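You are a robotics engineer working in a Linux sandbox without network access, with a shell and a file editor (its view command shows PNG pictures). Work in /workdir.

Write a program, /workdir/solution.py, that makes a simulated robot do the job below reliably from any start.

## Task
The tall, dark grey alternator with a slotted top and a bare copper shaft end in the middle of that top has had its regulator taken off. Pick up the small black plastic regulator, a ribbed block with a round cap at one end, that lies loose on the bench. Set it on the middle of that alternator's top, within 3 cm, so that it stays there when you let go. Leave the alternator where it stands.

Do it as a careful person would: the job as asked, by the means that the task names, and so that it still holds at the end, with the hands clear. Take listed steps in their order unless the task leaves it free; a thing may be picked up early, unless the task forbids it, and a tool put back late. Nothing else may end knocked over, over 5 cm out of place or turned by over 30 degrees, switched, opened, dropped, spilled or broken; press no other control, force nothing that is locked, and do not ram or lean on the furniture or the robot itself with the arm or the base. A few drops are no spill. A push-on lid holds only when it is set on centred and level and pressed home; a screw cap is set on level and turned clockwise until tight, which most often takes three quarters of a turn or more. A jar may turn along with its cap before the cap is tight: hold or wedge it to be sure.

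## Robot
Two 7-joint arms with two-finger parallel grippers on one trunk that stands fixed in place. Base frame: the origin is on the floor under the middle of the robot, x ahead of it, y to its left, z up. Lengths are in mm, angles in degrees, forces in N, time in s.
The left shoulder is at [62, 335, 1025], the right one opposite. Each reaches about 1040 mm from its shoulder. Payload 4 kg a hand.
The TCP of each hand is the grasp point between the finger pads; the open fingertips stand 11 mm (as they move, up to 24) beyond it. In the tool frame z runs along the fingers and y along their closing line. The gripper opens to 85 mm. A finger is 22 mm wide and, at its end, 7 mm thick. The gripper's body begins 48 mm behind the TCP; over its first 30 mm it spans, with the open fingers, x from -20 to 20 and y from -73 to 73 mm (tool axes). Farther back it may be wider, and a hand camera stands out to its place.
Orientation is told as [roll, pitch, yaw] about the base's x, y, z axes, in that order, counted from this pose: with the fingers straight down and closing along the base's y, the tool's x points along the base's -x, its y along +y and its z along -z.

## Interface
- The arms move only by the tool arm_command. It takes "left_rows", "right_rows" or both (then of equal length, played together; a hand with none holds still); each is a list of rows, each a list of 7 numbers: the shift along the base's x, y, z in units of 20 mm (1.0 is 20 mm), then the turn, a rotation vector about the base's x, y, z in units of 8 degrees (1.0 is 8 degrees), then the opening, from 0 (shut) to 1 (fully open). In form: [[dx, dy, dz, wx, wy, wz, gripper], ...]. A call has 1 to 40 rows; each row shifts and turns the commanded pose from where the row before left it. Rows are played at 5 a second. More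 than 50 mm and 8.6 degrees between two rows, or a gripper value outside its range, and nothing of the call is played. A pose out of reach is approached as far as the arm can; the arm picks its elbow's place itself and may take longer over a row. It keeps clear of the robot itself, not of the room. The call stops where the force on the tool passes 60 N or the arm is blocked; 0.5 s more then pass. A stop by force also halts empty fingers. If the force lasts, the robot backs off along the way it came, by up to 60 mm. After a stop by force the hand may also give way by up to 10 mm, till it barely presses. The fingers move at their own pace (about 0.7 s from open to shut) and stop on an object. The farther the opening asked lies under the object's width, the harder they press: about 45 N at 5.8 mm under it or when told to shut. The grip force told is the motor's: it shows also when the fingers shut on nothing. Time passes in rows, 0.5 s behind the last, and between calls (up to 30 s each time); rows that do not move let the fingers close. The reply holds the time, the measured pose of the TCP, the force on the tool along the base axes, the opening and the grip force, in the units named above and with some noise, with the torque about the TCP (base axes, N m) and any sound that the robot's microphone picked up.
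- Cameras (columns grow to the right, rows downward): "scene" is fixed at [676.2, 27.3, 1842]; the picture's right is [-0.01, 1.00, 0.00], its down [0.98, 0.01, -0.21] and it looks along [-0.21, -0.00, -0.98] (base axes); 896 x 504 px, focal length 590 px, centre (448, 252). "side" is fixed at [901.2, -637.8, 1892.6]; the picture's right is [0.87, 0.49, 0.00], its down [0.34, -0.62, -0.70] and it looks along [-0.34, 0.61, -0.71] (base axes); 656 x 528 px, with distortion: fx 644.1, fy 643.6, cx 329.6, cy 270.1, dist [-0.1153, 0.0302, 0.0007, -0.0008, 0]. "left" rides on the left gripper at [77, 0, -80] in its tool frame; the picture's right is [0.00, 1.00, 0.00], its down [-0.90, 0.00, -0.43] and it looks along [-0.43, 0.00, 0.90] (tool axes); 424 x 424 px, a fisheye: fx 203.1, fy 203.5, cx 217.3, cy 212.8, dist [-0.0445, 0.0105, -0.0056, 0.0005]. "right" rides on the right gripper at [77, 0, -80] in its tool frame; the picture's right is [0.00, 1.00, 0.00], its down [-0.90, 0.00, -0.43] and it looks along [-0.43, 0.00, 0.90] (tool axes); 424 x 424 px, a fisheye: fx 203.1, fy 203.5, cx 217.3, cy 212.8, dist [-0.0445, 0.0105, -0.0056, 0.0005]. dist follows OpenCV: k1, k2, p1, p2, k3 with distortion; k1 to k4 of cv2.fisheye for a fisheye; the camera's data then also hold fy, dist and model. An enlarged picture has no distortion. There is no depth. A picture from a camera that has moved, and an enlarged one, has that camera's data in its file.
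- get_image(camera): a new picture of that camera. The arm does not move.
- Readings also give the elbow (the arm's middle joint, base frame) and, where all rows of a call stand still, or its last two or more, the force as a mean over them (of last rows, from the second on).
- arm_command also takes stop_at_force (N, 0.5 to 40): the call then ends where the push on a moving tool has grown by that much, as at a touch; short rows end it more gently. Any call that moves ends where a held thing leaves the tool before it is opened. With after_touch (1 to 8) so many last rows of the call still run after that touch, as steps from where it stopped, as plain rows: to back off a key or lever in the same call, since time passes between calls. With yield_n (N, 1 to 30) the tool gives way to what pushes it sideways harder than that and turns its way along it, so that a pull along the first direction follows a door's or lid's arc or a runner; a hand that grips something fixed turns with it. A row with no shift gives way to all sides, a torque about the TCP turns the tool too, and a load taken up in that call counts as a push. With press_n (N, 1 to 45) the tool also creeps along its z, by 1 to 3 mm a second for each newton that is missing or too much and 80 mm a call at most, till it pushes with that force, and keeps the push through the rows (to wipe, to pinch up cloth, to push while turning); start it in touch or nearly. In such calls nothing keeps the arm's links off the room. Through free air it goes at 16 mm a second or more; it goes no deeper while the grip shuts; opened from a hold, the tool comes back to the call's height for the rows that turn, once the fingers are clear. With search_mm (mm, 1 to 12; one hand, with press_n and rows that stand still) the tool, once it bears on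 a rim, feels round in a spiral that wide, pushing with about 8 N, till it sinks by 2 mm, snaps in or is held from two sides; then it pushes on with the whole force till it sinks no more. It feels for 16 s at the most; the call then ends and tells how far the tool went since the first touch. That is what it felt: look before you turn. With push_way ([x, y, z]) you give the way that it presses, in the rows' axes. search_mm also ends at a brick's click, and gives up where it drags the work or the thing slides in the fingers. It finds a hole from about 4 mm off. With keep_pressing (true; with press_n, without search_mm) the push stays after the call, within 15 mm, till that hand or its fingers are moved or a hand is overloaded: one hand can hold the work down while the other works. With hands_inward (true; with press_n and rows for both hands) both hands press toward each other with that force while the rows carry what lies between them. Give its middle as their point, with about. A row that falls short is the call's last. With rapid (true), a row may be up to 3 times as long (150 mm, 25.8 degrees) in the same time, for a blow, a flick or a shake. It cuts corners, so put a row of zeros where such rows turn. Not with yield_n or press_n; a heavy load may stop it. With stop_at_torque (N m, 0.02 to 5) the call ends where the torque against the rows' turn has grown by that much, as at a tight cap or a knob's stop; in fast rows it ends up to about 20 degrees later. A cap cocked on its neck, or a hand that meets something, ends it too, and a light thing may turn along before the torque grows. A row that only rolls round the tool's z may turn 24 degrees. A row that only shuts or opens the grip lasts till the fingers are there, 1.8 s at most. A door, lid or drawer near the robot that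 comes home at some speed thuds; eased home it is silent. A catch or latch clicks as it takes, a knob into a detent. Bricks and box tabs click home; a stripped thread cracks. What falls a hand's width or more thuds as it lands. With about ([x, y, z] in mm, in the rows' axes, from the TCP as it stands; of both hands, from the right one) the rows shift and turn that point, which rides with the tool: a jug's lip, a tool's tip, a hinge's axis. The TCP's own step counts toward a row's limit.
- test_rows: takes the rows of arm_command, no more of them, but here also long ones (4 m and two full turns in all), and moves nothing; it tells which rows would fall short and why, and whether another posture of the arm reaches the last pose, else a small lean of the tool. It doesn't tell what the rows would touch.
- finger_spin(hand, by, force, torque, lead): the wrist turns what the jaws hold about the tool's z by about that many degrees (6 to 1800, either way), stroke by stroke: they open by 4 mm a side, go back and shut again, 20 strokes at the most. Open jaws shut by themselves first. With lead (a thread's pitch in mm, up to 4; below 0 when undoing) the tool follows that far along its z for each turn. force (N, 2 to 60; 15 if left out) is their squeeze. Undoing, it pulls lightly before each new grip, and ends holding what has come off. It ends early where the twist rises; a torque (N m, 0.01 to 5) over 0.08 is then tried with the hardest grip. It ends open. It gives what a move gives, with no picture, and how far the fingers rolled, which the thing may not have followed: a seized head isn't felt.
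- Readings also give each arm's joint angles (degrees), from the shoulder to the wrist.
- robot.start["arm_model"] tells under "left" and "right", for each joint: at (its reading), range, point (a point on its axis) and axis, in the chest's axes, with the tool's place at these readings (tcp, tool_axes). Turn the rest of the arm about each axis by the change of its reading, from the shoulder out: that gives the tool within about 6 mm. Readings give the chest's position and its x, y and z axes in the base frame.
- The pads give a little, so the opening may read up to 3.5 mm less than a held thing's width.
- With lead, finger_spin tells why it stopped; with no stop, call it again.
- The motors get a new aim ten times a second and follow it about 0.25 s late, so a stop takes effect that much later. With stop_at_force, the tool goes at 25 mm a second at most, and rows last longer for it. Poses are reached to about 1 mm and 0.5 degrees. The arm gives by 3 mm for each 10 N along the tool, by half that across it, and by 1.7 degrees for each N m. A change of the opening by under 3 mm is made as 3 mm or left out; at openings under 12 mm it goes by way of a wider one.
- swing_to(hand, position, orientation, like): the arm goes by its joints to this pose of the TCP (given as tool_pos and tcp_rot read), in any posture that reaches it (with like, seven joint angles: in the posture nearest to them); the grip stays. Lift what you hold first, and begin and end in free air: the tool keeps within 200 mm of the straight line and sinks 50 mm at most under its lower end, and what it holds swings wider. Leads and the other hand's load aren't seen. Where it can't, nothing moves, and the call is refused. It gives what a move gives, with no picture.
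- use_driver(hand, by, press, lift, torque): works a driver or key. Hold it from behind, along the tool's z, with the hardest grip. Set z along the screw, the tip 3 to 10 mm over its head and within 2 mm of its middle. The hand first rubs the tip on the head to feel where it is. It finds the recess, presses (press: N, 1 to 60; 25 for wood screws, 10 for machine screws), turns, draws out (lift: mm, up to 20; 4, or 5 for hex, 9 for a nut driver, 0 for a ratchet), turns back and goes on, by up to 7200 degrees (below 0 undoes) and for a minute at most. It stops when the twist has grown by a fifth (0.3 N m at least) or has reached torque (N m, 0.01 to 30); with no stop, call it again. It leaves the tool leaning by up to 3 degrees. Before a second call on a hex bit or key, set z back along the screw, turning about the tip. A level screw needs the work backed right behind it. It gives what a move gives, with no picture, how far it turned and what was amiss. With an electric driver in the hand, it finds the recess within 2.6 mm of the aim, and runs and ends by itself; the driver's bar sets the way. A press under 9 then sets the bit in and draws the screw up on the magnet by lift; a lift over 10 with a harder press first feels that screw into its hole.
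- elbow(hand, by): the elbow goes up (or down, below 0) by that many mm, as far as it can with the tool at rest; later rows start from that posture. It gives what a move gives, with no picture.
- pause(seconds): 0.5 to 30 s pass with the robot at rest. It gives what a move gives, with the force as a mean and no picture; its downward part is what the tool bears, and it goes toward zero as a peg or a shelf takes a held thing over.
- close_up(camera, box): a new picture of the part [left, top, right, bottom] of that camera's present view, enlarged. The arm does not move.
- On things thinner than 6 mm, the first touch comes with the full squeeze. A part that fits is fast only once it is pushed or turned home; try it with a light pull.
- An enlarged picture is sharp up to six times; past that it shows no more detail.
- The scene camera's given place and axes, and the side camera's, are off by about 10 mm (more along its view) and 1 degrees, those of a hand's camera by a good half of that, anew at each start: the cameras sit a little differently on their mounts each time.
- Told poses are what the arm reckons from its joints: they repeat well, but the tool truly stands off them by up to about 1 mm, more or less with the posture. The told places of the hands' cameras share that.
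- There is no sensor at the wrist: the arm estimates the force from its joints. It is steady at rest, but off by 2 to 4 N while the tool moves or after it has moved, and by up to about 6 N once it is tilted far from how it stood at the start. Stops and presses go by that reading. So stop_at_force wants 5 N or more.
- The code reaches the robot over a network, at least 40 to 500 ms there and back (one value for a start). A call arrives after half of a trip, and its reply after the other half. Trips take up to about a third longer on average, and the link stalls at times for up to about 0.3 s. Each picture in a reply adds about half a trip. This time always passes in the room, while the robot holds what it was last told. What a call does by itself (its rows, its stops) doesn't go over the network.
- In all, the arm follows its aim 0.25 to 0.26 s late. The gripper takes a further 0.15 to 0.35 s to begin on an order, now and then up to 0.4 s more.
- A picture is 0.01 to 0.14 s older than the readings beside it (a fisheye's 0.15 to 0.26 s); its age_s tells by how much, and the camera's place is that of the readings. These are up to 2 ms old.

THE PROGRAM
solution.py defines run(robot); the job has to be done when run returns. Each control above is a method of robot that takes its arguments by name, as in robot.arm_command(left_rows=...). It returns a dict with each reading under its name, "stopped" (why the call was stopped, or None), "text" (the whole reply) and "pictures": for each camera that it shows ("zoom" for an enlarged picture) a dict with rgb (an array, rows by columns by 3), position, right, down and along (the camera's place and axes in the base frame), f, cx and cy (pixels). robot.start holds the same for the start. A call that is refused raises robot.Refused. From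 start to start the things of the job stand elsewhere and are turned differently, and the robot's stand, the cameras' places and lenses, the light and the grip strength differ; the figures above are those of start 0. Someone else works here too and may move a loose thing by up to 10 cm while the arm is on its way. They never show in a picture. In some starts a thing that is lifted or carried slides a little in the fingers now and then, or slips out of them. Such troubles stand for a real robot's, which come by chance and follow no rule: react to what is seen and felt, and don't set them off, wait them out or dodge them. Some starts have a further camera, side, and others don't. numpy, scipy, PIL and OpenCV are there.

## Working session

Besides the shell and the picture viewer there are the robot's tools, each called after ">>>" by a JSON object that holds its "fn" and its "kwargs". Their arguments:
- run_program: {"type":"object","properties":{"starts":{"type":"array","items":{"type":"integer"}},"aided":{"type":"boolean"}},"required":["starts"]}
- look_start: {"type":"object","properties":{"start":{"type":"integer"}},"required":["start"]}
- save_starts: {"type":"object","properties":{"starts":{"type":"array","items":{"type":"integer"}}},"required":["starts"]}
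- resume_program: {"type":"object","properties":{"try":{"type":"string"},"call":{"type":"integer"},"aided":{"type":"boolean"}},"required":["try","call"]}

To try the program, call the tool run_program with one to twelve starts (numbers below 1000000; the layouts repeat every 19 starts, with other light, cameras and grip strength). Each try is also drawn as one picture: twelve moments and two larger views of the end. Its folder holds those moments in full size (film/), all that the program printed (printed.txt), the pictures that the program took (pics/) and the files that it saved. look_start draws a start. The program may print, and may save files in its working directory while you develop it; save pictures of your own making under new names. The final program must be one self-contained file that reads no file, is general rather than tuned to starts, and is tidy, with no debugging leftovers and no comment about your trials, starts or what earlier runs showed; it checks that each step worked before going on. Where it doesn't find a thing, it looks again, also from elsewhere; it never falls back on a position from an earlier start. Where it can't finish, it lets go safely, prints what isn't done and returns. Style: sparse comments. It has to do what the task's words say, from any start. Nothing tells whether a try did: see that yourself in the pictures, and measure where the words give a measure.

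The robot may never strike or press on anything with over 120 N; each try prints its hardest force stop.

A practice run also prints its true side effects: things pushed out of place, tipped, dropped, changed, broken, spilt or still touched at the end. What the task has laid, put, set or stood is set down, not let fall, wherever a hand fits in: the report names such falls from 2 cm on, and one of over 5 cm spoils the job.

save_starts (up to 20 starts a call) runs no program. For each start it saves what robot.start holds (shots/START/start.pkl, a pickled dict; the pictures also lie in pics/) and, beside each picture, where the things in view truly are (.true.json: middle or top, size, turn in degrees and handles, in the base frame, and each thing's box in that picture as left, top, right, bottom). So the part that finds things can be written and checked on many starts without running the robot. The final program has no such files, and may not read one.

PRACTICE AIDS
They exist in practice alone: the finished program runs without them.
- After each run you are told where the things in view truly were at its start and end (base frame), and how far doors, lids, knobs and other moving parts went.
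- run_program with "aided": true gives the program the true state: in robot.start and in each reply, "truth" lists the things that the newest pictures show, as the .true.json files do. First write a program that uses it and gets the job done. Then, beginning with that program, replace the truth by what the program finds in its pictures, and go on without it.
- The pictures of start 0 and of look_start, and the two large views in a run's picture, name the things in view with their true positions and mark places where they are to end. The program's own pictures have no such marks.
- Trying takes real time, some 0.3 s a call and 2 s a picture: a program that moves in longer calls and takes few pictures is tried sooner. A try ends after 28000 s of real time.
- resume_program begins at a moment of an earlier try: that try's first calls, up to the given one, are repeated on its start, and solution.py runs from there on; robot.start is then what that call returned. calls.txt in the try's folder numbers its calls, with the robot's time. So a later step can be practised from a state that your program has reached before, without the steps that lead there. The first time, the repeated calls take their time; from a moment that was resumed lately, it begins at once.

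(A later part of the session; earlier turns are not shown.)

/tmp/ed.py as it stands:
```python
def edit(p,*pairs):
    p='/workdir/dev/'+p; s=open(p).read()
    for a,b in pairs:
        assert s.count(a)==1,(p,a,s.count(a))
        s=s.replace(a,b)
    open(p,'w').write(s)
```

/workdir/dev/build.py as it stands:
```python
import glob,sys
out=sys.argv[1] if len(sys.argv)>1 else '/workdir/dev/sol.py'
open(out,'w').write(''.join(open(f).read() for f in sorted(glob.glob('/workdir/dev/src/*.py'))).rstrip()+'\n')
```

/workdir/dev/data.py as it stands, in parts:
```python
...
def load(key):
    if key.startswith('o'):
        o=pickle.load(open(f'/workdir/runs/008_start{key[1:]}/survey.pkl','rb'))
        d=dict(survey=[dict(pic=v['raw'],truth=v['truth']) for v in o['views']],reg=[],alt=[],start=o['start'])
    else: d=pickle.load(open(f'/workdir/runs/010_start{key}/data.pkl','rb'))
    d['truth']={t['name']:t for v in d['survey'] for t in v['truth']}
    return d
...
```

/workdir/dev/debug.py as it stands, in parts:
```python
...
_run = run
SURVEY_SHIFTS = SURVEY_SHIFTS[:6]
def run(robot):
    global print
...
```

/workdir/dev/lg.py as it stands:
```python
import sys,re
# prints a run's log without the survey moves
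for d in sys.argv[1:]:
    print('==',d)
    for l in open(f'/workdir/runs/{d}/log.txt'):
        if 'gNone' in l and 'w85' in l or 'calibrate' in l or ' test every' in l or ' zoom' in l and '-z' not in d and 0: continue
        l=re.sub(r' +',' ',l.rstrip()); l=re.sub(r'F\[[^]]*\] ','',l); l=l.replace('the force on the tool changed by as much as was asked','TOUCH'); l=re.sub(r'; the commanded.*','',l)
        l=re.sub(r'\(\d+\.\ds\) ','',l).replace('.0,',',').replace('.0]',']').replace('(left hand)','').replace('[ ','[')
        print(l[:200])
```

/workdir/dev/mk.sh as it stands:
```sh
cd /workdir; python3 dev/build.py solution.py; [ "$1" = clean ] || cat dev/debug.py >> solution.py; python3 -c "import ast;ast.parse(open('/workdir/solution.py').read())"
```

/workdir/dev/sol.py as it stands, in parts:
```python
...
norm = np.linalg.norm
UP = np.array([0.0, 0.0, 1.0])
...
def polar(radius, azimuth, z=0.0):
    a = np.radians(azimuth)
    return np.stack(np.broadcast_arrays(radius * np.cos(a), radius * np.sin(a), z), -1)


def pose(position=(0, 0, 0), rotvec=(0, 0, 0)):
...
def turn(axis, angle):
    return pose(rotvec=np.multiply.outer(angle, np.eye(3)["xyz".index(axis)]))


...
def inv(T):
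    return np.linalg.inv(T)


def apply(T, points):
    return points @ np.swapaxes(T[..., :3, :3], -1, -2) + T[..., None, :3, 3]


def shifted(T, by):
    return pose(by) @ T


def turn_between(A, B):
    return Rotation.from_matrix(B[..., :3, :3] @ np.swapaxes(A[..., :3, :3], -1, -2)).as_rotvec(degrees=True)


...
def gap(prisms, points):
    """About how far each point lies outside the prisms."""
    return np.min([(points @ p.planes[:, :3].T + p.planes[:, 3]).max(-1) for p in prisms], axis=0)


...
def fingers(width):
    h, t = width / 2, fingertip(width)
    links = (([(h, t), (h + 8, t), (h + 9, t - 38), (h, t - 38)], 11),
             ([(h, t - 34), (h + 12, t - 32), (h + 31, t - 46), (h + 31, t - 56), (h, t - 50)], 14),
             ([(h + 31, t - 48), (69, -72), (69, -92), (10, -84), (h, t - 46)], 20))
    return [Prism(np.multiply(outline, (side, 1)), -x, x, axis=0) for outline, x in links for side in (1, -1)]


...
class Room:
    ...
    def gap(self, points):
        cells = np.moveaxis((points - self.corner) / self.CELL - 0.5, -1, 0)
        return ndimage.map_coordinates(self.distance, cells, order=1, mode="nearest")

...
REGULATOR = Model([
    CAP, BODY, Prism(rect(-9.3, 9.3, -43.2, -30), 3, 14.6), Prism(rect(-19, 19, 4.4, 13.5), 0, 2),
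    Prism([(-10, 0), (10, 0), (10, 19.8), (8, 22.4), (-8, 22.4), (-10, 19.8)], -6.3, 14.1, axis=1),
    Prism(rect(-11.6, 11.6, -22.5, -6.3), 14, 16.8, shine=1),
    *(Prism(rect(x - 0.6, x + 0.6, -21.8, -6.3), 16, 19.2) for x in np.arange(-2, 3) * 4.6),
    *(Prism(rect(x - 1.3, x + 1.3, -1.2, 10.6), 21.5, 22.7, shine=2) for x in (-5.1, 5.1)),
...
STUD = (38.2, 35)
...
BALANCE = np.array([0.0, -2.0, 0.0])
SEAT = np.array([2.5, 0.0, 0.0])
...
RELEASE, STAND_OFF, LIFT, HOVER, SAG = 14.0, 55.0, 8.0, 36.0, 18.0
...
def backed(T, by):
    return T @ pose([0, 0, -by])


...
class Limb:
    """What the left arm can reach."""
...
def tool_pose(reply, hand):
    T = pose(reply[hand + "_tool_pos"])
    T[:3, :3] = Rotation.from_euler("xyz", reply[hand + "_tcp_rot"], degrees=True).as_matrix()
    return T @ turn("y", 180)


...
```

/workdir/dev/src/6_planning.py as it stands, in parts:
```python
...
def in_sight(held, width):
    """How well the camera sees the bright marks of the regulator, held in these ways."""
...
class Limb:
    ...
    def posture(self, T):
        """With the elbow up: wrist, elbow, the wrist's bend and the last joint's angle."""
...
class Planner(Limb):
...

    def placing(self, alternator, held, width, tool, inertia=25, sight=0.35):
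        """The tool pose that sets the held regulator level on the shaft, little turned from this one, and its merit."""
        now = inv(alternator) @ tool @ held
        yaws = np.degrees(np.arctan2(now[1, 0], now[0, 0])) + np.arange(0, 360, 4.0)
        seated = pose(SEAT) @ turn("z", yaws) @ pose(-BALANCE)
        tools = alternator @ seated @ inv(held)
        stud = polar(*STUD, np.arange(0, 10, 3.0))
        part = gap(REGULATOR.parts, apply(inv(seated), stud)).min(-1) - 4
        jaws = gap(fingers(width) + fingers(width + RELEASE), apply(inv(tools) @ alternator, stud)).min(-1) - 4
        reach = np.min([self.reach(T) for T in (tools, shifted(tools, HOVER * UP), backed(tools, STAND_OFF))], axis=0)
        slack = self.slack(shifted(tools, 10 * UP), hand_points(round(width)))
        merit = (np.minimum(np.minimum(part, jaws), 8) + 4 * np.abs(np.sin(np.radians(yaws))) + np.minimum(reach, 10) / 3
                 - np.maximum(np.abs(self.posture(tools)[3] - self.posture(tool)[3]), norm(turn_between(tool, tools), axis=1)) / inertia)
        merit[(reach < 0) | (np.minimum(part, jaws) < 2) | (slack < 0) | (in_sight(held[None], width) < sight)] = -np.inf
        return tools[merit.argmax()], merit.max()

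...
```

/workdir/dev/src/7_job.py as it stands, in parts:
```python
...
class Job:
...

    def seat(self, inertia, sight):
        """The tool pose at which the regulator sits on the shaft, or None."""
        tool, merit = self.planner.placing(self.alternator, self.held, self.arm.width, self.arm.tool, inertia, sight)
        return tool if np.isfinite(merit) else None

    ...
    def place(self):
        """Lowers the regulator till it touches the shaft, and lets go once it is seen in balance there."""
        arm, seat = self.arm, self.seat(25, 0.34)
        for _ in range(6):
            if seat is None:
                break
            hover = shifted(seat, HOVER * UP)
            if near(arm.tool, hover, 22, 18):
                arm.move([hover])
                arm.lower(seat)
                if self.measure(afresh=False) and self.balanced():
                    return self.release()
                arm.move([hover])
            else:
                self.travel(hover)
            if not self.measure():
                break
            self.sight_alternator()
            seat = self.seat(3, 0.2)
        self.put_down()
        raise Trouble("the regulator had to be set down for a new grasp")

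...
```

```bash
cd /workdir; grep -E '^#(59|60|61|62) ' runs/031_start72/log.txt | cut -c1-330; grep -h "left the tool" runs/02[4-9]*/log.txt | cut -c1-60,130-230
```

```text
#59 474.8s 6rows gNone [753.9 177.1 918.6] lean 51 az 179 low q567 [116, 17, 52] F[0.2, 0.5, 5.5] w28.5 | reg [740.0, 187.0, 894.0] yaw -112.0 tilt 0   
#60 475.7s 1rows g12 [753.8 176.2 926.2] lean 51 az 179 low q567 [114, 16, 54] F[-1.8, 0.0, -0.4] w28.5 | reg [740.0, 186.0, 901.0] yaw -112.0 tilt 0   
#61 480.1s 15rows g15 [735.3 170.8 932.2] lean 51 az 180 low q567 [114, 17, 53] F[-3.7, 0.8, 2.0] w0.0 | reg [737.0, 183.0, 894.0] yaw -111.0 tilt 0 stopped in row 2 (left hand): the held thing left the tool; the commanded pose is now the measured one  
#62 481.6s 5rows gNone [735.4 170.8 932.3] lean 51 az 180 low q567 [114, 17, 53] F[-3.6, 0.8, 2.2] w0.0 | reg [737.0, 183.0, 894.0] yaw -111.0 tilt 0   
#60 166.8s 15rows g15 [647.4  72.3 979. ] lean 29 az 111 fli yaw 135.0 tilt 0 stopped in row 7 (left hand): the held thing left the tool; the commanded pose is n
#317 1048.5s 15rows g15 [665.4  92.3 934.1] lean 37 az 123 f.0] yaw 4.0 tilt 0 stopped in row 4 (left hand): the held thing left the tool; the commanded pose is 
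#60 165.2s 3rows g12 [746.8 106.7 934.7] lean 36 az 101 flip.0] yaw -20.0 tilt 0 stopped in row 2 (left hand): the held thing left the tool; the commanded pose i
#118 293.9s 15rows g15 [709.7 190.6 940. ] lean 60 az 197 fl894.0] yaw -115.0 tilt 0 stopped in row 3 (left hand): the held thing left the tool; the commanded po
```

>>> {"fn": "run_program", "kwargs": {"starts": [73,74,75,76,77,78], "aided": true}}

```text
start 73: the program ran to its end; ended at 585 s after 218 calls; force stops 0; side effects: none; picture: runs/032_start73/film.png
truly, at the start (base frame, mm): spare regulator middle [709.0, 107.0, 894.0], turned -74.0 degrees; dirty alternator middle [675.0, -58.0, 956.0], turned -78.0 degrees; red test probe middle [584.0, 51.0, 885.0], turned -22.0 degrees; black test probe middle [619.0, -11.0, 885.0], turned -26.0 degrees; red test lead middle [551.0, 85.0, 831.0]; cross bit middle [613.0, 310.0, 890.0], turned -103.0 degrees; cross bit middle [613.0, 324.0, 890.0], turned -105.0 degrees; red tool tin middle [621.0, 312.0, 892.0], turned -19.0 degrees; hand impact driver middle [659.0, -314.0, 895.0], turned -75.0 degrees; flat bit middle [652.0, 296.0, 890.0], turned -114.0 degrees
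truly, at the end (base frame, mm): spare regulator middle [679.0, -57.0, 1037.0], turned -84.0 degrees; dirty alternator middle [675.0, -58.0, 956.0], turned -78.0 degrees; cordless impact wrench middle [819.0, 43.0, 1013.0], turned 105.0 degrees; wrench socket middle [787.0, 163.0, 1070.0], turned to 0.0 degrees (shut 0.0, open 360.0); black test probe middle [619.0, -11.0, 885.0], turned -26.0 degrees; red test probe middle [584.0, 51.0, 885.0], turned -22.0 degrees; vented cover middle [789.0, -105.0, 891.0], turned -82.0 degrees; battery release button middle [811.0, 74.0, 914.0], slid to -0.0 (shut 0.0, open 2.0); wrench battery middle [824.0, 26.0, 901.0], turned 105.0 degrees; small nut middle [804.0, -40.0, 882.0], turned -90.0 degrees; multimeter dial middle [703.0, 212.0, 915.0], turned to 0.0 degrees (shut -100.0, open 100.0); red test lead middle [551.0, 85.0, 831.0]; digital multimeter middle [712.0, 213.0, 901.0], turned -86.0 degrees; yellow hold button middle [728.0, 234.0, 912.0], slid to -0.0 (shut 0.0, open 2.0); claw rotor middle [951.0, -43.0, 944.0], turned -120.0 degrees; black test lead middle [551.0, 54.0, 806.0]
truly, parts that move: wrench trigger slides from 0 (shut) to 7 (open) mm: -0 at the start, -0 to -0 on the way, -0 at the end; wrench socket turns from 0 (shut) to 360 (open) degrees: 0 at the start, 0 to 0 on the way, 0 at the end; battery release button slides from 0 (shut) to 2 (open) mm: -0 at the start, -0 to -0 on the way, -0 at the end; multimeter dial turns from -100 (shut) to 100 (open) degrees: 0 at the start, 0 to 0 on the way, 0 at the end; yellow hold button slides from 0 (shut) to 2 (open) mm: -0 at the start, -0 to -0 on the way, -0 at the end; red spray button slides from 0 (shut) to 2 (open) mm: -0 at the start, -0 to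 -0 on the way, -0 at the end; red tin lid turns from 0 (shut) to 180 (open) degrees: 180 at the start, 180 to 180 on the way, 180 at the end
Not yet: the hand was stopped on its way.
Not yet: the regulator had to be set down for a new grasp.
Done: the regulator rests on the alternator, 4 mm from the middle.

start 74: the program ran to its end; ended at 207 s after 80 calls; force stops 0; side effects: none; picture: runs/032_start74/film.png
truly, at the start (base frame, mm): spare regulator middle [708.0, 111.0, 894.0], turned -105.0 degrees; dirty alternator middle [675.0, -58.0, 956.0], turned -78.0 degrees; cross bit middle [613.0, 310.0, 890.0], turned -103.0 degrees; cross bit middle [613.0, 324.0, 890.0], turned -105.0 degrees; red tool tin middle [621.0, 312.0, 892.0], turned -19.0 degrees; flat bit middle [652.0, 296.0, 890.0], turned -114.0 degrees; flat bit middle [651.0, 307.0, 890.0], turned -117.0 degrees; red test probe middle [584.0, 51.0, 885.0], turned -22.0 degrees; red tin lid middle [641.0, 369.0, 892.0], turned to 180.0 degrees (shut 0.0, open 180.0); multimeter dial middle [703.0, 212.0, 915.0], turned to 0.0 degrees (shut -100.0, open 100.0); red test lead middle [551.0, 85.0, 831.0]; wrench socket middle [787.0, 163.0, 1070.0], turned to 0.0 degrees (shut 0.0, open 360.0); red spray button middle [777.0, 384.0, 1079.0], slid to -0.0 (shut 0.0, open 2.0); black test probe middle [619.0, -11.0, 885.0], turned -26.0 degrees; digital multimeter middle [712.0, 213.0, 901.0], turned -86.0 degrees; black test lead middle [551.0, 54.0, 806.0]
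truly, at the end (base frame, mm): spare regulator middle [680.0, -57.0, 1037.0], turned -81.0 degrees; dirty alternator middle [675.0, -58.0, 956.0], turned -78.0 degrees; cordless impact wrench middle [819.0, 43.0, 1013.0], turned 105.0 degrees; wrench socket middle [787.0, 163.0, 1070.0], turned to 0.0 degrees (shut 0.0, open 360.0); black test probe middle [619.0, -11.0, 885.0], turned -26.0 degrees; red test probe middle [584.0, 51.0, 885.0], turned -22.0 degrees; vented cover middle [789.0, -105.0, 891.0], turned -82.0 degrees; wrench battery middle [824.0, 26.0, 901.0], turned 105.0 degrees; small nut middle [804.0, -40.0, 882.0], turned -90.0 degrees; multimeter dial middle [703.0, 212.0, 915.0], turned to 0.0 degrees (shut -100.0, open 100.0); red test lead middle [551.0, 85.0, 831.0]; digital multimeter middle [712.0, 213.0, 901.0], turned -86.0 degrees; claw rotor middle [951.0, -43.0, 944.0], turned -120.0 degrees; black test lead middle [551.0, 54.0, 806.0]; red screwdriver middle [665.0, -391.0, 893.0], turned -74.0 degrees; plain cover middle [892.0, -166.0, 898.0], turned -89.0 degrees
truly, parts that move: red tin lid turns from 0 (shut) to 180 (open) degrees: 180 at the start, 180 to 180 on the way, 180 at the end; multimeter dial turns from -100 (shut) to 100 (open) degrees: 0 at the start, 0 to 0 on the way, 0 at the end; wrench socket turns from 0 (shut) to 360 (open) degrees: 0 at the start, 0 to 0 on the way, 0 at the end; red spray button slides from 0 (shut) to 2 (open) mm: -0 at the start, -0 to -0 on the way, -0 at the end; battery release button slides from 0 (shut) to 2 (open) mm: -0 at the start, -0 to -0 on the way, -0 at the end
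Done: the regulator rests on the alternator, 5 mm from the middle.

start 75: the program ran to its end; ended at 237 s after 88 calls; force stops 0; side effects: none; picture: runs/032_start75/film.png
truly, at the start (base frame, mm): spare regulator middle [766.0, 129.0, 894.0], turned 89.0 degrees; dirty alternator middle [625.0, -58.0, 956.0], turned -78.0 degrees; black test probe middle [569.0, -11.0, 885.0], turned -26.0 degrees; red test probe middle [534.0, 51.0, 885.0], turned -22.0 degrees; cross bit middle [563.0, 310.0, 890.0], turned -103.0 degrees; cross bit middle [563.0, 324.0, 890.0], turned -105.0 degrees; red tool tin middle [571.0, 312.0, 892.0], turned -19.0 degrees; red test lead middle [501.0, 85.0, 831.0]; flat bit middle [602.0, 296.0, 890.0], turned -114.0 degrees; wrench socket middle [737.0, 163.0, 1070.0], turned to 0.0 degrees (shut 0.0, open 360.0); flat bit middle [601.0, 307.0, 890.0], turned -117.0 degrees; multimeter dial middle [653.0, 212.0, 915.0], turned to 0.0 degrees (shut -100.0, open 100.0); hand impact driver middle [609.0, -314.0, 895.0], turned -75.0 degrees
truly, at the end (base frame, mm): spare regulator middle [627.0, -57.0, 1037.0], turned 81.0 degrees; dirty alternator middle [625.0, -58.0, 956.0], turned -78.0 degrees; cordless impact wrench middle [769.0, 43.0, 1013.0], turned 105.0 degrees; wrench socket middle [737.0, 163.0, 1070.0], turned to 0.0 degrees (shut 0.0, open 360.0); black test probe middle [569.0, -11.0, 885.0], turned -26.0 degrees; battery release button middle [761.0, 74.0, 914.0], slid to -0.0 (shut 0.0, open 2.0); vented cover middle [739.0, -105.0, 891.0], turned -82.0 degrees; wrench battery middle [774.0, 26.0, 901.0], turned 105.0 degrees; red test probe middle [534.0, 51.0, 885.0],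 turned -22.0 degrees; small nut middle [754.0, -40.0, 882.0], turned -90.0 degrees; claw rotor middle [901.0, -43.0, 944.0], turned -120.0 degrees; multimeter dial middle [653.0, 212.0, 915.0], turned to 0.0 degrees (shut -100.0, open 100.0); red screwdriver middle [615.0, -391.0, 893.0], turned -74.0 degrees; plain cover middle [842.0, -166.0, 898.0], turned -89.0 degrees; front housing middle [878.0, -15.0, 900.0], turned -90.0 degrees; digital multimeter middle [662.0, 213.0, 901.0], turned -86.0 degrees
truly, parts that move: wrench socket turns from 0 (shut) to 360 (open) degrees: 0 at the start, 0 to 0 on the way, 0 at the end; multimeter dial turns from -100 (shut) to 100 (open) degrees: 0 at the start, 0 to 0 on the way, 0 at the end; wrench trigger slides from 0 (shut) to 7 (open) mm: -0 at the start, -0 to -0 on the way, -0 at the end; battery release button slides from 0 (shut) to 2 (open) mm: -0 at the start, -0 to -0 on the way, -0 at the end; yellow hold button slides from 0 (shut) to 2 (open) mm: -0 at the start, -0 to -0 on the way, -0 at the end; red spray button slides from 0 (shut) to 2 (open) mm: -0 at the start, -0 to -0 on the way, -0 at the end; red tin lid turns from 0 (shut) to 180 (open) degrees: 180 at the start, 180 to 180 on the way, 180 at the end; wrench direction switch slides from -3 (shut) to 3 (open) mm: -3 at the start, -3 to -3 on the way, -3 at the end
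Done: the regulator rests on the alternator, 2 mm from the middle.

start 76: the program ran to its end; ended at 409 s after 141 calls; force stops 0; side effects: none; picture: runs/032_start76/film.png
truly, at the start (base frame, mm): spare regulator middle [724.0, 144.0, 894.0], turned 9.0 degrees; dirty alternator middle [675.0, -8.0, 956.0], turned -78.0 degrees; red test probe middle [584.0, 101.0, 885.0], turned -22.0 degrees; black test probe middle [619.0, 39.0, 885.0], turned -26.0 degrees; red test lead middle [552.0, 135.0, 831.0]; black test lead middle [552.0, 104.0, 806.0]; hand impact driver middle [659.0, -264.0, 895.0], turned -75.0 degrees; cross bit middle [613.0, 360.0, 890.0], turned -103.0 degrees
truly, at the end (base frame, mm): spare regulator middle [675.0, -7.0, 1037.0], turned 55.0 degrees; dirty alternator middle [675.0, -8.0, 956.0], turned -78.0 degrees; cordless impact wrench middle [820.0, 93.0, 1013.0], turned 105.0 degrees; wrench socket middle [787.0, 213.0, 1070.0], turned to 0.0 degrees (shut 0.0, open 360.0); black test probe middle [619.0, 39.0, 885.0], turned -26.0 degrees; red test probe middle [584.0, 101.0, 885.0], turned -22.0 degrees; vented cover middle [789.0, -55.0, 891.0], turned -82.0 degrees; small nut middle [804.0, 10.0, 882.0], turned -90.0 degrees; battery release button middle [811.0, 124.0, 914.0], slid to -0.0 (shut 0.0, open 2.0); wrench battery middle [824.0, 76.0, 901.0], turned 105.0 degrees; hand impact driver middle [659.0, -264.0, 895.0], turned -75.0 degrees; rear housing middle [835.0, -228.0, 917.0], turned 98.0 degrees; plain cover middle [893.0, -116.0, 898.0], turned -89.0 degrees; claw rotor middle [951.0, 7.0, 944.0], turned -120.0 degrees; red screwdriver middle [665.0, -341.0, 893.0],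 turned -74.0 degrees; multimeter dial middle [703.0, 262.0, 915.0], turned to 0.0 degrees (shut -100.0, open 100.0)
truly, parts that move: wrench socket turns from 0 (shut) to 360 (open) degrees: 0 at the start, 0 to 0 on the way, 0 at the end; battery release button slides from 0 (shut) to 2 (open) mm: -0 at the start, -0 to -0 on the way, -0 at the end; wrench trigger slides from 0 (shut) to 7 (open) mm: -0 at the start, -0 to -0 on the way, -0 at the end; multimeter dial turns from -100 (shut) to 100 (open) degrees: 0 at the start, 0 to 0 on the way, 0 at the end; yellow hold button slides from 0 (shut) to 2 (open) mm: -0 at the start, -0 to -0 on the way, -0 at the end; red spray button slides from 0 (shut) to 2 (open) mm: -0 at the start, -0 to -0 on the way, -0 at the end; red tin lid turns from 0 (shut) to 180 (open) degrees: 180 at the start, 180 to 180 on the way, 180 at the end
Not yet: the hand was stopped on its way.
Done: the regulator rests on the alternator, 2 mm from the middle.

start 77: the program ran to its end; ended at 196 s after 77 calls; force stops 0; side effects: none; picture: runs/032_start77/film.png
truly, at the start (base frame, mm): spare regulator middle [702.0, 91.0, 894.0], turned -85.0 degrees; dirty alternator middle [675.0, -58.0, 956.0], turned -78.0 degrees; black test probe middle [619.0, -11.0, 885.0], turned -26.0 degrees; red test probe middle [584.0, 51.0, 885.0], turned -22.0 degrees; red test lead middle [551.0, 85.0, 831.0]; cross bit middle [613.0, 310.0, 890.0], turned -103.0 degrees; cross bit middle [613.0, 324.0, 890.0], turned -105.0 degrees; red tool tin middle [621.0, 313.0, 892.0], turned -19.0 degrees; flat bit middle [652.0, 296.0, 890.0], turned -113.0 degrees; hand impact driver middle [659.0, -314.0, 895.0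], turned -75.0 degrees
truly, at the end (base frame, mm): spare regulator middle [679.0, -57.0, 1037.0], turned -85.0 degrees; dirty alternator middle [675.0, -58.0, 956.0], turned -78.0 degrees; cordless impact wrench middle [819.0, 43.0, 1013.0], turned 105.0 degrees; wrench socket middle [787.0, 163.0, 1070.0], turned to 0.0 degrees (shut 0.0, open 360.0); black test probe middle [619.0, -11.0, 885.0], turned -26.0 degrees; red test probe middle [584.0, 51.0, 885.0], turned -22.0 degrees; vented cover middle [789.0, -105.0, 891.0], turned -82.0 degrees; battery release button middle [811.0, 74.0, 914.0], slid to -0.0 (shut 0.0, open 2.0); wrench battery middle [824.0, 27.0, 901.0], turned 105.0 degrees; small nut middle [804.0, -40.0, 882.0], turned -90.0 degrees; multimeter dial middle [703.0, 212.0, 915.0], turned to 0.0 degrees (shut -100.0, open 100.0); red test lead middle [551.0, 85.0, 831.0]; digital multimeter middle [712.0, 213.0, 901.0], turned -86.0 degrees; yellow hold button middle [728.0, 234.0, 912.0], slid to -0.0 (shut 0.0, open 2.0); claw rotor middle [951.0, -43.0, 944.0], turned -120.0 degrees; black test lead middle [551.0, 54.0, 806.0]
truly, parts that move: wrench trigger slides from 0 (shut) to 7 (open) mm: -0 at the start, -0 to -0 on the way, -0 at the end; wrench socket turns from 0 (shut) to 360 (open) degrees: 0 at the start, 0 to 0 on the way, 0 at the end; battery release button slides from 0 (shut) to 2 (open) mm: -0 at the start, -0 to -0 on the way, -0 at the end; multimeter dial turns from -100 (shut) to 100 (open) degrees: 0 at the start, 0 to 0 on the way, 0 at the end; yellow hold button slides from 0 (shut) to 2 (open) mm: -0 at the start, -0 to -0 on the way, -0 at the end; red spray button slides from 0 (shut) to 2 (open) mm: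 -0 at the start, -0 to -0 on the way, -0 at the end; red tin lid turns from 0 (shut) to 180 (open) degrees: 180 at the start, 180 to 180 on the way, 180 at the end
Done: the regulator rests on the alternator, 4 mm from the middle.

start 78: the program ran to its end; ended at 225 s after 79 calls; force stops 0; side effects: none; picture: runs/032_start78/film.png
truly, at the start (base frame, mm): spare regulator middle [699.0, 95.0, 894.0], turned -178.0 degrees; dirty alternator middle [675.0, -58.0, 956.0], turned -78.0 degrees; red test probe middle [584.0, 51.0, 885.0], turned -22.0 degrees; black test probe middle [619.0, -11.0, 885.0], turned -26.0 degrees; red test lead middle [551.0, 85.0, 831.0]; hand impact driver middle [659.0, -314.0, 895.0], turned -75.0 degrees; cross bit middle [613.0, 310.0, 890.0], turned -103.0 degrees
truly, at the end (base frame, mm): spare regulator middle [680.0, -60.0, 1037.0], turned -140.0 degrees; dirty alternator middle [675.0, -58.0, 956.0], turned -78.0 degrees; cordless impact wrench middle [819.0, 43.0, 1013.0], turned 105.0 degrees; wrench socket middle [787.0, 163.0, 1070.0], turned to 0.0 degrees (shut 0.0, open 360.0); black test probe middle [619.0, -11.0, 885.0], turned -26.0 degrees; red test probe middle [584.0, 51.0, 885.0], turned -22.0 degrees; vented cover middle [789.0, -105.0, 891.0], turned -82.0 degrees; wrench battery middle [824.0, 26.0, 901.0], turned 105.0 degrees; small nut middle [804.0, -40.0, 882.0], turned -90.0 degrees; multimeter dial middle [703.0, 212.0, 915.0], turned to 0.0 degrees (shut -100.0, open 100.0); red test lead middle [551.0, 85.0, 831.0]; digital multimeter middle [712.0, 213.0, 901.0], turned -86.0 degrees; claw rotor middle [951.0, -43.0, 944.0], turned -120.0 degrees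; black test lead middle [551.0, 54.0, 806.0]; red screwdriver middle [665.0, -391.0, 893.0], turned -74.0 degrees; plain cover middle [892.0, -166.0, 898.0], turned -89.0 degrees
truly, parts that move: wrench trigger slides from 0 (shut) to 7 (open) mm: -0 at the start, -0 to -0 on the way, -0 at the end; wrench socket turns from 0 (shut) to 360 (open) degrees: 0 at the start, 0 to 0 on the way, 0 at the end; multimeter dial turns from -100 (shut) to 100 (open) degrees: 0 at the start, 0 to 0 on the way, 0 at the end; red spray button slides from 0 (shut) to 2 (open) mm: -0 at the start, -0 to -0 on the way, -0 at the end; red tin lid turns from 0 (shut) to 180 (open) degrees: 180 at the start, 180 to 180 on the way, 180 at the end; battery release button slides from 0 (shut) to 2 (open) mm: -0 at the start, -0 to -0 on the way, -0 at the end
Done: the regulator rests on the alternator, 4 mm from the middle.
```

```bash
cd /workdir; for r in 032_start73 032_start76; do python3 dev/lg.py $r | grep -v 'zoom\|elbow' | grep -v 'g15.*w85\|route' | awk '!/15rows/ || /stopped/' | cut -c1-200; done
```

```text
== 032_start73
 find_alternator bench 881.8 [673.8 -57.7 1024.8] rpy [-0. -0. 12.] true [675, -58, 956]
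 likely_places [707.6 107.4 894.9]/0
 identify #48 2 views score 0.82 0.71 [707. 107.9 895.8] tilt 0 true [[709, 107, 894], -74, 0]
 picks 12
 w42 [693.4 104. 911.4] lean 27 az 188 flip roll -50 slack 10.1 open 64
 w42 [692.3 103.8 911.3] lean 28 az 188 flip roll -52 slack 9.9 open 64
 w42 [694.8 104.2 911.3] lean 23 az 188 low roll 136 slack 10.0 open 64
#50 120.8s 6rows gNone [668.2 126.3 1232.2] lean 25 az 180 low q567 [6, 94, 101] w64.3 | reg [709, 107, 894] yaw -74.0 tilt 0
#53 133.8s 14rows g15 [669.1 100.1 960.6] lean 27 az 188 flip q567 [-8, 44, -27] w64.3 | reg [709, 107, 894] yaw -74.0 tilt 0
 fit_regulator #55 1v score 2.09 err [-1.6 -0.8 1. ] tilt 0/0 yaw -74/-74.0
 fit_regulator #55 3v score 1.45 err [-2. 0.7 1.7] tilt 0/0 yaw -74/-74.0
 fit_regulator #55 3v score 1.46 err [-2.1 0.7 2.1] tilt 0/0 yaw -74/-74.0
#56 142.4s 4rows g10 [693.3 103.1 911.7] lean 27 az 187 flip q567 [-10, 38, -26] w64.3 | reg [709, 107, 894] yaw -74.0 tilt 0
 fit_regulator #58 1v score 2.05 err [-1.9 -1.1 1.5] tilt 0/0 yaw -74/-74.0
 fit_regulator #58 3v score 1.35 err [-1.7 -0.8 1.5] tilt 0/0 yaw -74/-74.0
 fit_regulator #58 3v score 1.35 err [-1.7 -0.8 1.8] tilt 0/0 yaw -74/-74.0
#59 150.8s 6rows gNone [692.9 103.4 911.7] lean 27 az 187 flip q567 [-10, 38, -26] w41.5 | reg [709, 107, 894] yaw -75.0 tilt 0
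#60 153.1s 3rows g12 [693.3 103.6 956.3] lean 27 az 187 flip q567 [-9, 44, -26] w41.5 | reg [710, 108, 939] yaw -75.0 tilt 0
 seat [663.7 -57.7 1054.7] lean 27 az 179 flip
#61 155.4s 15rows g15 [688.4 97.5 973.2] lean 27 az 187 flip q567 [-8, 46, -26] w0.0 | reg [694, 120, 894] yaw -54.0 tilt 1 stopped in row 2 : the held thing left the tool
>> Not yet: the hand was stopped on its way.
#62 157.0s 5rows gNone [688.5 97.7 973. ] lean 27 az 187 flip q567 [-8, 47, -26] w0.0 | reg [694, 121, 894] yaw -54.0 tilt 0
#66 174.3s 8rows g15 [624.5 -38.4 1225.2] lean 28 az 170 low q567 [23, 94, 152] w0.0 | reg [694, 121, 894] yaw -54.0 tilt 0
 find_alternator bench 881.8 [673.8 -57.8 1024.6] rpy [-0. -0. 12.] true [675, -58, 956]
 likely_places [692.2 121.4 895.2]/0 [627.3 -293.6 890.4]/168
 new_lumps [698.5 123.9 891.6]/8
 identify #112 2 views score 0.82 0.71 [692.3 121.6 894.5] tilt 0 true [[694, 121, 894], -54, 0]
 picks 12
 w42 [685.2 115.7 911.4] lean 23 az 197 flip roll -55 slack 10.5 open 64
 w42 [684.5 115.5 911.6] lean 24 az 197 flip roll -56 slack 10.8 open 64
 w42 [684.8 115.4 911.2] lean 23 az 200 low roll 120 slack 9.6 open 64
#114 285.6s 6rows gNone [666.4 146.3 1232.9] lean 25 az 180 low q567 [9, 92, 101] w64.3 | reg [694, 121, 894] yaw -54.0 tilt 0
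#118 298.9s 1rows g15 [664.2 109. 962.5] lean 24 az 197 flip q567 [-4, 52, -38] w64.3 | reg [694, 121, 894] yaw -54.0 tilt 0
 fit_regulator #120 1v score 2.02 err [-1.6 -1.4 0.7] tilt 0/0 yaw -54/-54.0
 fit_regulator #120 3v score 1.48 err [-1.6 0.3 0.2] tilt 0/0 yaw -54/-54.0
 fit_regulator #120 3v score 1.48 err [-1.5 0.3 0. ] tilt 0/0 yaw -54/-54.0
#121 308.7s 4rows g10 [685.6 115.3 910.6] lean 23 az 196 flip q567 [-5, 46, -37] w64.3 | reg [694, 121, 894] yaw -54.0 tilt 0
 fit_regulator #123 1v score 1.91 err [-1.9 -1.3 0.5] tilt 0/0 yaw -54/-54.0
 fit_regulator #123 3v score 1.36 err [-1.6 -1.2 0.8] tilt 0/0 yaw -54/-54.0
 fit_regulator #123 3v score 1.37 err [-1.6 -1.2 0.4] tilt 0/0 yaw -54/-54.0
#124 317.3s 6rows gNone [685.5 115.3 910.7] lean 23 az 196 flip q567 [-5, 46, -37] w42.5 | reg [694, 122, 894] yaw -54.0 tilt 0
#125 318.9s 2rows g12 [685.4 115.2 936.4] lean 23 az 196 flip q567 [-5, 50, -36] w42.5 | reg [694, 121, 920] yaw -54.0 tilt 0
 seat [670.1 -58.2 1054.9] lean 23 az 172 flip
#127 333.7s 12rows g15 [670.7 -58.5 1090.5] lean 23 az 172 flip q567 [-7, 81, -24] w42.5 | reg [681, -56, 1074] yaw -78.0 tilt 0
 fit_held #129 scores 0.69 0.86 sight 0.92 err [-1.8 -0.5 1.2] tilt 2/0 yaw -77/-78.0
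 search alt score 0.80 [673.3 -58.6 1025.1] rpy [-0. -0. 12.9]
 seat none
 righting [650.8 95.3 912. ] lean 23 az 177 flip merit 1 tilt 3
#133 358.3s 6rows g15 [650.9 96.5 947.3] lean 23 az 176 flip q567 [-7, 43, -14] w42.5 | reg [661, 99, 931] yaw -76.0 tilt 1
#135 363.9s 9rows g5 [651.7 94.7 911.3] lean 23 az 178 flip q567 [-7, 38, -14] w42.5 | reg [662, 98, 895] yaw -76.0 tilt 1 stopped in row 7 : TOUCH
#136 366.0s 6rows gNone [650.8 95.2 911.2] lean 23 az 178 flip q567 [-7, 38, -14] w57.1 | reg [661, 98, 894] yaw -76.0 tilt 0
#137 368.8s 3rows g15 [629.2 96.1 961.9] lean 23 az 178 flip q567 [-5, 43, -15] w57.1 | reg [661, 98, 894] yaw -76.0 tilt 0
>> Not yet: the regulator had to be set down for a new grasp.
#141 386.2s 4rows g15 [623.9 -38.3 1226. ] lean 28 az 171 low q567 [27, 94, 152] w57.1 | reg [661, 98, 894] yaw -76.0 tilt 0
 find_alternator bench 880.9 [673.9 -57.6 1024.6] rpy [-0. -0. 12.1] true [675, -58, 956]
 likely_places [659.5 98.4 894.4]/0 [618.2 -299. 889.4]/168
 new_lumps [662.8 97.9 890.5]/9
 identify #187 2 views score 0.83 0.72 [659.2 99. 894.3] tilt 0 true [[661, 98, 894], -76, 0]
 picks 12
 w42 [646.3 95.6 910.6] lean 26 az 184 flip roll -50 slack 10.1 open 64
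 w42 [647.1 95.8 910.5] lean 23 az 186 flip roll -49 slack 9.2 open 64
 w42 [647.1 95.9 910.6] lean 24 az 183 low roll 135 slack 9.8 open 64
#189 507.1s 6rows gNone [668. 187. 1242.3] lean 25 az 179 low q567 [11, 92, 104] w64.3 | reg [661, 98, 894] yaw -76.0 tilt 0
#193 521.4s 2rows g15 [622.1 93.6 960.7] lean 26 az 185 flip q567 [2, 41, -34] w64.3 | reg [661, 98, 894] yaw -76.0 tilt 0
 fit_regulator #195 1v score 2.07 err [-1.8 -0.9 0.5] tilt 0/0 yaw -76/-76.0
 fit_regulator #195 3v score 1.33 err [-1.5 -0.3 -0.7] tilt 0/0 yaw -76/-76.0
 fit_regulator #195 3v score 1.25 err [-1.6 -0.4 -0.2] tilt 0/0 yaw -76/-76.0
#196 529.9s 4rows g10 [646.8 93.6 908.5] lean 26 az 184 flip q567 [0, 35, -32] w63.9 | reg [661, 98, 894] yaw -76.0 tilt 0
 fit_regulator #198 1v score 1.85 err [-1.9 -1. -0. ] tilt 0/0 yaw -76/-76.0
 fit_regulator #198 3v score 1.32 err [-1.8 -0.8 0.1] tilt 0/0 yaw -76/-76.0
 fit_regulator #198 3v score 1.34 err [-1.8 -0.8 -0.4] tilt 0/0 yaw -76/-76.0
#199 538.0s 6rows gNone [646.8 93.7 908.8] lean 26 az 185 flip q567 [1, 35, -32] w41.5 | reg [661, 97, 894] yaw -76.0 tilt 0
#200 543.7s 7rows g12 [646.7 93.6 1037.3] lean 26 az 185 flip q567 [2, 54, -30] w41.5 | reg [661, 97, 1022] yaw -76.0 tilt 0
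 seat [665.6 -58.5 1053.8] lean 26 az 176 flip
#202 553.5s 2rows g15 [665.7 -58.4 1090.1] lean 26 az 176 flip q567 [0, 76, -31] w41.5 | reg [680, -57, 1075] yaw -84.0 tilt 0
 fit_held #204 scores 0.49 0.86 sight 0.92 err [-1.7 -0.7 -0.2] tilt 0/1 yaw -83/-84.0
 search alt score 0.77 [673.3 -59. 1026.2] rpy [-0. -0. 13.8]
 seat [664.9 -58.7 1055.1] lean 26 az 176 flip
#207 562.7s 1rows g15 [665.1 -59.2 1090.9] lean 26 az 176 flip q567 [0, 76, -31] w41.5 | reg [679, -58, 1076] yaw -84.0 tilt 1
#209 568.9s 9rows g5 [664.7 -58.3 1052. ] lean 26 az 176 flip q567 [-1, 69, -31] w41.5 | reg [679, -57, 1037] yaw -84.0 tilt 0 stopped in row 9 : TOUCH
 sits_alike True
 balanced True
#212 572.1s 6rows gNone [665. -58.5 1052.1] lean 25 az 176 flip q567 [-1, 70, -31] w55.8 | reg [679, -57, 1037] yaw -84.0 tilt 0
#213 574.9s 3rows g15 [641.6 -57.3 1101.8] lean 25 az 176 flip q567 [0, 76, -31] w55.8 | reg [679, -57, 1037] yaw -84.0 tilt 0
 fit_regulator #215 1v score 1.72 err [-2.1 -1.2 0.7] tilt 3/0 yaw -84/-84.0
 fit_regulator #215 1v score 1.71 err [-2.1 -1.2 0.7] tilt 3/0 yaw -83/-84.0
 fit_regulator #215 1v score 1.72 err [-2.1 -1.2 0.6] tilt 2/0 yaw -83/-84.0
#216 583.7s 14rows g15 [629.4 -28.6 1210.9] lean 32 az 150 flip q567 [-5, 72, 0] w55.8 | reg [679, -57, 1037] yaw -84.0 tilt 0
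 fit_regulator #218 1v score 1.69 err [-2.3 -0.5 0.1] tilt 3/0 yaw -83/-84.0
 fit_regulator #218 2v score 1.68 err [-2.1 -0.9 -1. ] tilt 3/0 yaw -83/-84.0
 fit_regulator #218 2v score 1.67 err [-2.1 -0.9 -0.9] tilt 3/0 yaw -84/-84.0
>> Done: the regulator rests on the alternator, 4 mm from the middle.
peak ['VmHWM:\t 510688 kB']
== 032_start76
 find_alternator bench 881.8 [673.7 -9.5 1025. ] rpy [-0. -0. 11.8] true [675, -8, 956]
 likely_places [722.4 142.3 894.8]/0
 identify #48 2 views score 0.67 0.40 [722.2 142.8 894. ] tilt 1 true [[724, 144, 894], 9, 0]
 picks 8
 w29 [716.6 172.9 912.6] lean 33 az 113 flip roll 87 slack 9.9 open 51
 w29 [716.5 172.7 912.9] lean 32 az 114 flip roll 86 slack 10.1 open 51
 w42 [720.3 138.4 910.8] lean 38 az 119 flip roll 87 slack 9.6 open 64
#50 132.3s 6rows gNone [606.5 69.1 1214.1] lean 33 az 185 low q567 [21, 75, 139] w51.2 | reg [724, 144, 894] yaw 9.0 tilt 0
#53 147.2s 2rows g15 [704.8 200.5 958.7] lean 33 az 114 flip q567 [-39, 62, 89] w51.2 | reg [724, 144, 894] yaw 9.0 tilt 0
 fit_regulator #55 1v score 1.84 err [-1.7 0.5 0.7] tilt 0/0 yaw 9/9.0
 fit_regulator #55 3v score 1.55 err [-1.5 -0.5 -0.7] tilt 0/0 yaw 9/9.0
 fit_regulator #55 3v score 1.58 err [-1.5 -0.5 -0.8] tilt 1/0 yaw 9/9.0
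#56 156.7s 4rows g10 [716.7 172.8 912. ] lean 33 az 113 flip q567 [-41, 57, 90] w51.2 | reg [724, 144, 894] yaw 9.0 tilt 0
 fit_regulator #58 1v score 1.53 err [-1.9 0.7 -0.1] tilt 1/0 yaw 9/9.0
 fit_regulator #58 3v score 1.45 err [-1.8 0.4 -0.2] tilt 0/0 yaw 9/9.0
 fit_regulator #58 3v score 1.51 err [-1.8 0.3 -0.6] tilt 1/0 yaw 9/9.0
#59 166.1s 6rows gNone [716.9 173.4 912.3] lean 33 az 113 flip q567 [-41, 57, 90] w28.5 | reg [723, 144, 894] yaw 10.0 tilt 0
#60 168.4s 2rows g12 [716.4 173.6 950. ] lean 33 az 113 flip q567 [-39, 61, 86] w28.5 | reg [723, 144, 932] yaw 10.0 tilt 0
 seat [650.5 9.6 1057.7] lean 33 az 157 flip
#61 173.0s 15rows g15 [689.8 180.8 967.4] lean 32 az 116 flip q567 [-39, 59, 84] w0.0 | reg [703, 156, 894] yaw 4.0 tilt 0 stopped in row 3 : the held thing left the tool
>> Not yet: the hand was stopped on its way.
#62 174.8s 5rows gNone [689.9 180.8 967.4] lean 32 az 116 flip q567 [-39, 59, 84] w0.0 | reg [703, 156, 894] yaw 4.0 tilt 0
#65 191.8s 5rows g15 [624.3 -38.4 1225. ] lean 28 az 169 low q567 [14, 93, 154] w0.0 | reg [703, 156, 894] yaw 4.0 tilt 0
 find_alternator bench 884.1 [673.3 -9.2 1025.5] rpy [-0. -0. 12.] true [675, -8, 956]
 likely_places [700.9 154.1 896.1]/0
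 new_lumps [703.1 157.8 893.4]/8
 identify #111 2 views score 0.66 0.49 [701.1 154.9 894.9] tilt 0 true [[703, 156, 894], 4, 0]
 picks 12
 w29 [699. 184.4 915. ] lean 29 az 103 flip roll 90 slack 10.4 open 51
 w29 [698.9 183.9 915.2] lean 27 az 107 flip roll 85 slack 9.9 open 51
 w42 [701.9 148.2 911.5] lean 42 az 92 flip roll 107 slack 4.7 open 64
#113 317.0s 6rows gNone [667.5 146.7 1233. ] lean 25 az 179 low q567 [0, 91, 104] w51.2 | reg [703, 156, 894] yaw 4.0 tilt 0
#115 330.0s 9rows g15 [692.5 210.5 962.8] lean 29 az 103 flip q567 [-34, 72, 91] w51.2 | reg [703, 156, 894] yaw 4.0 tilt 0
 fit_regulator #117 1v score 2.09 err [-1.7 0.9 1.2] tilt 0/0 yaw 4/4.0
 fit_regulator #117 3v score 1.68 err [-1.6 -0.6 -0.1] tilt 0/0 yaw 4/4.0
 fit_regulator #117 3v score 1.70 err [-1.6 -0.6 -0.2] tilt 0/0 yaw 4/4.0
#118 340.1s 4rows g10 [698.6 184.1 913.7] lean 29 az 104 flip q567 [-36, 65, 92] w51.2 | reg [703, 156, 894] yaw 4.0 tilt 0
 fit_regulator #120 1v score 1.75 err [-1.8 1.3 0.4] tilt 0/0 yaw 4/4.0
 fit_regulator #120 3v score 1.56 err [-1.8 0.9 0.5] tilt 0/0 yaw 4/4.0
 fit_regulator #120 3v score 1.61 err [-1.7 0.7 -0. ] tilt 0/0 yaw 4/4.0
#121 350.6s 6rows gNone [698.9 184.6 914.5] lean 29 az 104 flip q567 [-36, 65, 92] w28.5 | reg [702, 155, 894] yaw 6.0 tilt 0
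#122 356.4s 7rows g12 [699.1 184.4 1042.4] lean 29 az 104 flip q567 [-33, 82, 82] w28.5 | reg [701, 156, 1021] yaw 3.0 tilt 2
 seat [650.7 7.8 1060.1] lean 29 az 156 flip
#125 371.2s 4rows g15 [650.8 8.7 1095.7] lean 29 az 155 flip q567 [-15, 58, 5] w28.5 | reg [676, -8, 1075] yaw 55.0 tilt 2
 fit_held #127 scores 0.69 0.85 sight 1.00 err [-3.3 -0.5 0.5] tilt 2/2 yaw 54/55.0
 search alt score 0.61 [672.5 -9.7 1026.3] rpy [-0. -0. 12.3]
 seat [650.2 9.4 1059. ] lean 30 az 157 flip
#130 384.1s 1rows g15 [649.9 8.6 1095.5] lean 30 az 157 flip q567 [-14, 55, 5] w28.5 | reg [675, -8, 1075] yaw 55.0 tilt 1
#132 390.0s 9rows g5 [649.8 8.8 1057.1] lean 31 az 157 flip q567 [-16, 48, 6] w28.5 | reg [675, -7, 1037] yaw 55.0 tilt 1 stopped in row 7 : TOUCH
 sits_alike True
 balanced True
#135 394.1s 6rows gNone [649.8 8.8 1057.1] lean 31 az 157 flip q567 [-16, 48, 6] w42.4 | reg [675, -7, 1037] yaw 55.0 tilt 0
#136 397.1s 3rows g15 [623.5 20. 1104.6] lean 31 az 157 flip q567 [-13, 54, 4] w42.4 | reg [675, -7, 1037] yaw 55.0 tilt 0
 fit_regulator #138 1v score 1.83 err [-2.7 -0.6 0.9] tilt 0/0 yaw 55/55.0
 fit_regulator #138 1v score 1.83 err [-2.7 -0.6 0.8] tilt 0/0 yaw 55/55.0
 fit_regulator #138 1v score 1.81 err [-2.7 -0.6 0.9] tilt 0/0 yaw 55/55.0
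#139 407.8s 11rows g15 [630.7 -28.7 1211.3] lean 32 az 150 flip q567 [-16, 74, 4] w42.4 | reg [675, -7, 1037] yaw 55.0 tilt 0
 fit_regulator #141 1v score 1.61 err [-2.8 -0.9 1.3] tilt 1/0 yaw 55/55.0
 fit_regulator #141 2v score 1.69 err [-2.7 -0.8 0.6] tilt 1/0 yaw 55/55.0
 fit_regulator #141 2v score 1.69 err [-2.7 -0.8 0.5] tilt 1/0 yaw 55/55.0
>> Done: the regulator rests on the alternator, 2 mm from the middle.
peak ['VmHWM:\t 442512 kB']
```

```bash
cd /workdir; cat > /tmp/t36.py <<'E'
import sys; sys.path.insert(0,'/workdir/dev')
from data import *
d=pickle.load(open('runs/032_start73/data.pkl','rb'))
L={(l[0],l[1]):l for l in d['looks']}
print([k for k in L if 125<k[0]<135])
tool=tool_pose(d['calls'][127][2],'left'); held=inv(tool)@L[(129,True)][3][0]; A=L[(131,False)][3][0]
P=Limb(np.add(d['start']["arm_model"]["left"]["point"][1], d['start']["chest position"])); width=42.5
now = inv(A) @ tool @ held
yaws = np.degrees(np.arctan2(now[1, 0], now[0, 0])) + np.arange(-40, 40, 4.0)
seated = pose(SEAT) @ turn("z", yaws) @ pose(-BALANCE)
tools = A @ seated @ inv(held)
stud = polar(*STUD, np.arange(0, 10, 3.0))
part = gap(REGULATOR.parts, apply(inv(seated), stud)).min(-1) - 4
jaws = gap(fingers(width) + fingers(width + RELEASE), apply(inv(tools) @ A, stud)).min(-1) - 4
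reach = np.min([P.reach(T) for T in (tools, shifted(tools, HOVER * UP), backed(tools, STAND_OFF))], axis=0)
print(np.c_[yaws,part,jaws,reach])
E
python3 /tmp/t36.py
```

```text
[(129, True), (131, False)]
[[-130.37    2.1    -2.     24.08]
 [-126.37    0.86   -1.74   26.69]
 [-122.37    0.29   -1.65   28.68]
 [-118.37   -0.03   -1.74   30.01]
 [-114.37    0.22   -1.91   30.69]
 [-110.37    0.86   -0.91   30.71]
 [-106.37    1.72    0.09   30.06]
 [-102.37    3.23    1.06   28.75]
 [ -98.37    4.59    2.02   26.79]
 [ -94.37    5.8     1.03   24.2 ]
 [ -90.37    3.8     1.4    21.  ]
 [ -86.37    1.57    2.95   17.2 ]
 [ -82.37   -0.54    4.73   12.84]
 [ -78.37   -2.61    6.41    7.96]
 [ -74.37   -4.77    7.4     2.57]
 [ -70.37   -6.8     8.23   -3.28]
 [ -66.37   -8.79    9.54   -9.54]
 [ -62.37  -10.54   10.72  -16.19]
 [ -58.37  -12.     11.75  -23.18]
 [ -54.37  -12.82   12.63  -30.46]]
```

```bash
cd /workdir; PYTHONPATH=/tmp python3 - <<'E'
from ed import edit
edit('src/6_planning.py',
('''    def placing(self, alternator, held, width, tool, inertia=25, sight=0.35):
        """The tool pose that sets the held regulator level on the shaft, little turned from this one, and its merit."""
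''','''    def placing(self, alternator, held, width, tool, margin=1.0):
        """The tool pose that sets the held regulator level on the shaft, and its merit.

        With less margin it needs less room and sight, and keeps nearer to the given pose.
        """
'''),
('''        merit = (np.minimum(np.minimum(part, jaws), 8) + 4 * np.abs(np.sin(np.radians(yaws))) + np.minimum(reach, 10) / 3
                 - np.maximum(np.abs(self.posture(tools)[3] - self.posture(tool)[3]), norm(turn_between(tool, tools), axis=1)) / inertia)
        merit[(reach < 0) | (np.minimum(part, jaws) < 2) | (slack < 0) | (in_sight(held[None], width) < sight)] = -np.inf
''','''        clear, sight = np.minimum(part, jaws), in_sight(held[None], width)
        swing = np.maximum(np.abs(self.posture(tools)[3] - self.posture(tool)[3]), norm(turn_between(tool, tools), axis=1))
        merit = np.minimum(clear, 8) + 4 * np.abs(np.sin(np.radians(yaws))) + np.minimum(reach, 10) / 3
        merit -= swing / (3 + 22 * margin)
        merit[(reach < 4 * margin) | (clear < 0.3 + 2 * margin) | (slack < 0) | (sight < 0.2 + 0.15 * margin)] = -np.inf
'''))
edit('src/7_job.py',
('def seat(self, inertia, sight):','def seat(self, margin):'),
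('self.arm.tool, inertia, sight)','self.arm.tool, margin)'),
('self.seat(25, 0.34)','self.seat(0.6)'),('self.seat(3, 0.2)','self.seat(0)'))
edit('debug.py',('SURVEY_SHIFTS = SURVEY_SHIFTS[:6]\n',''))
E
sh dev/mk.sh; awk 'length>125{print FILENAME": "FNR": "length}' dev/src/*.py
```

```text
dev/src/4_models.py: 121: 126
dev/src/6_planning.py: 76: 128
dev/src/6_planning.py: 239: 131
```

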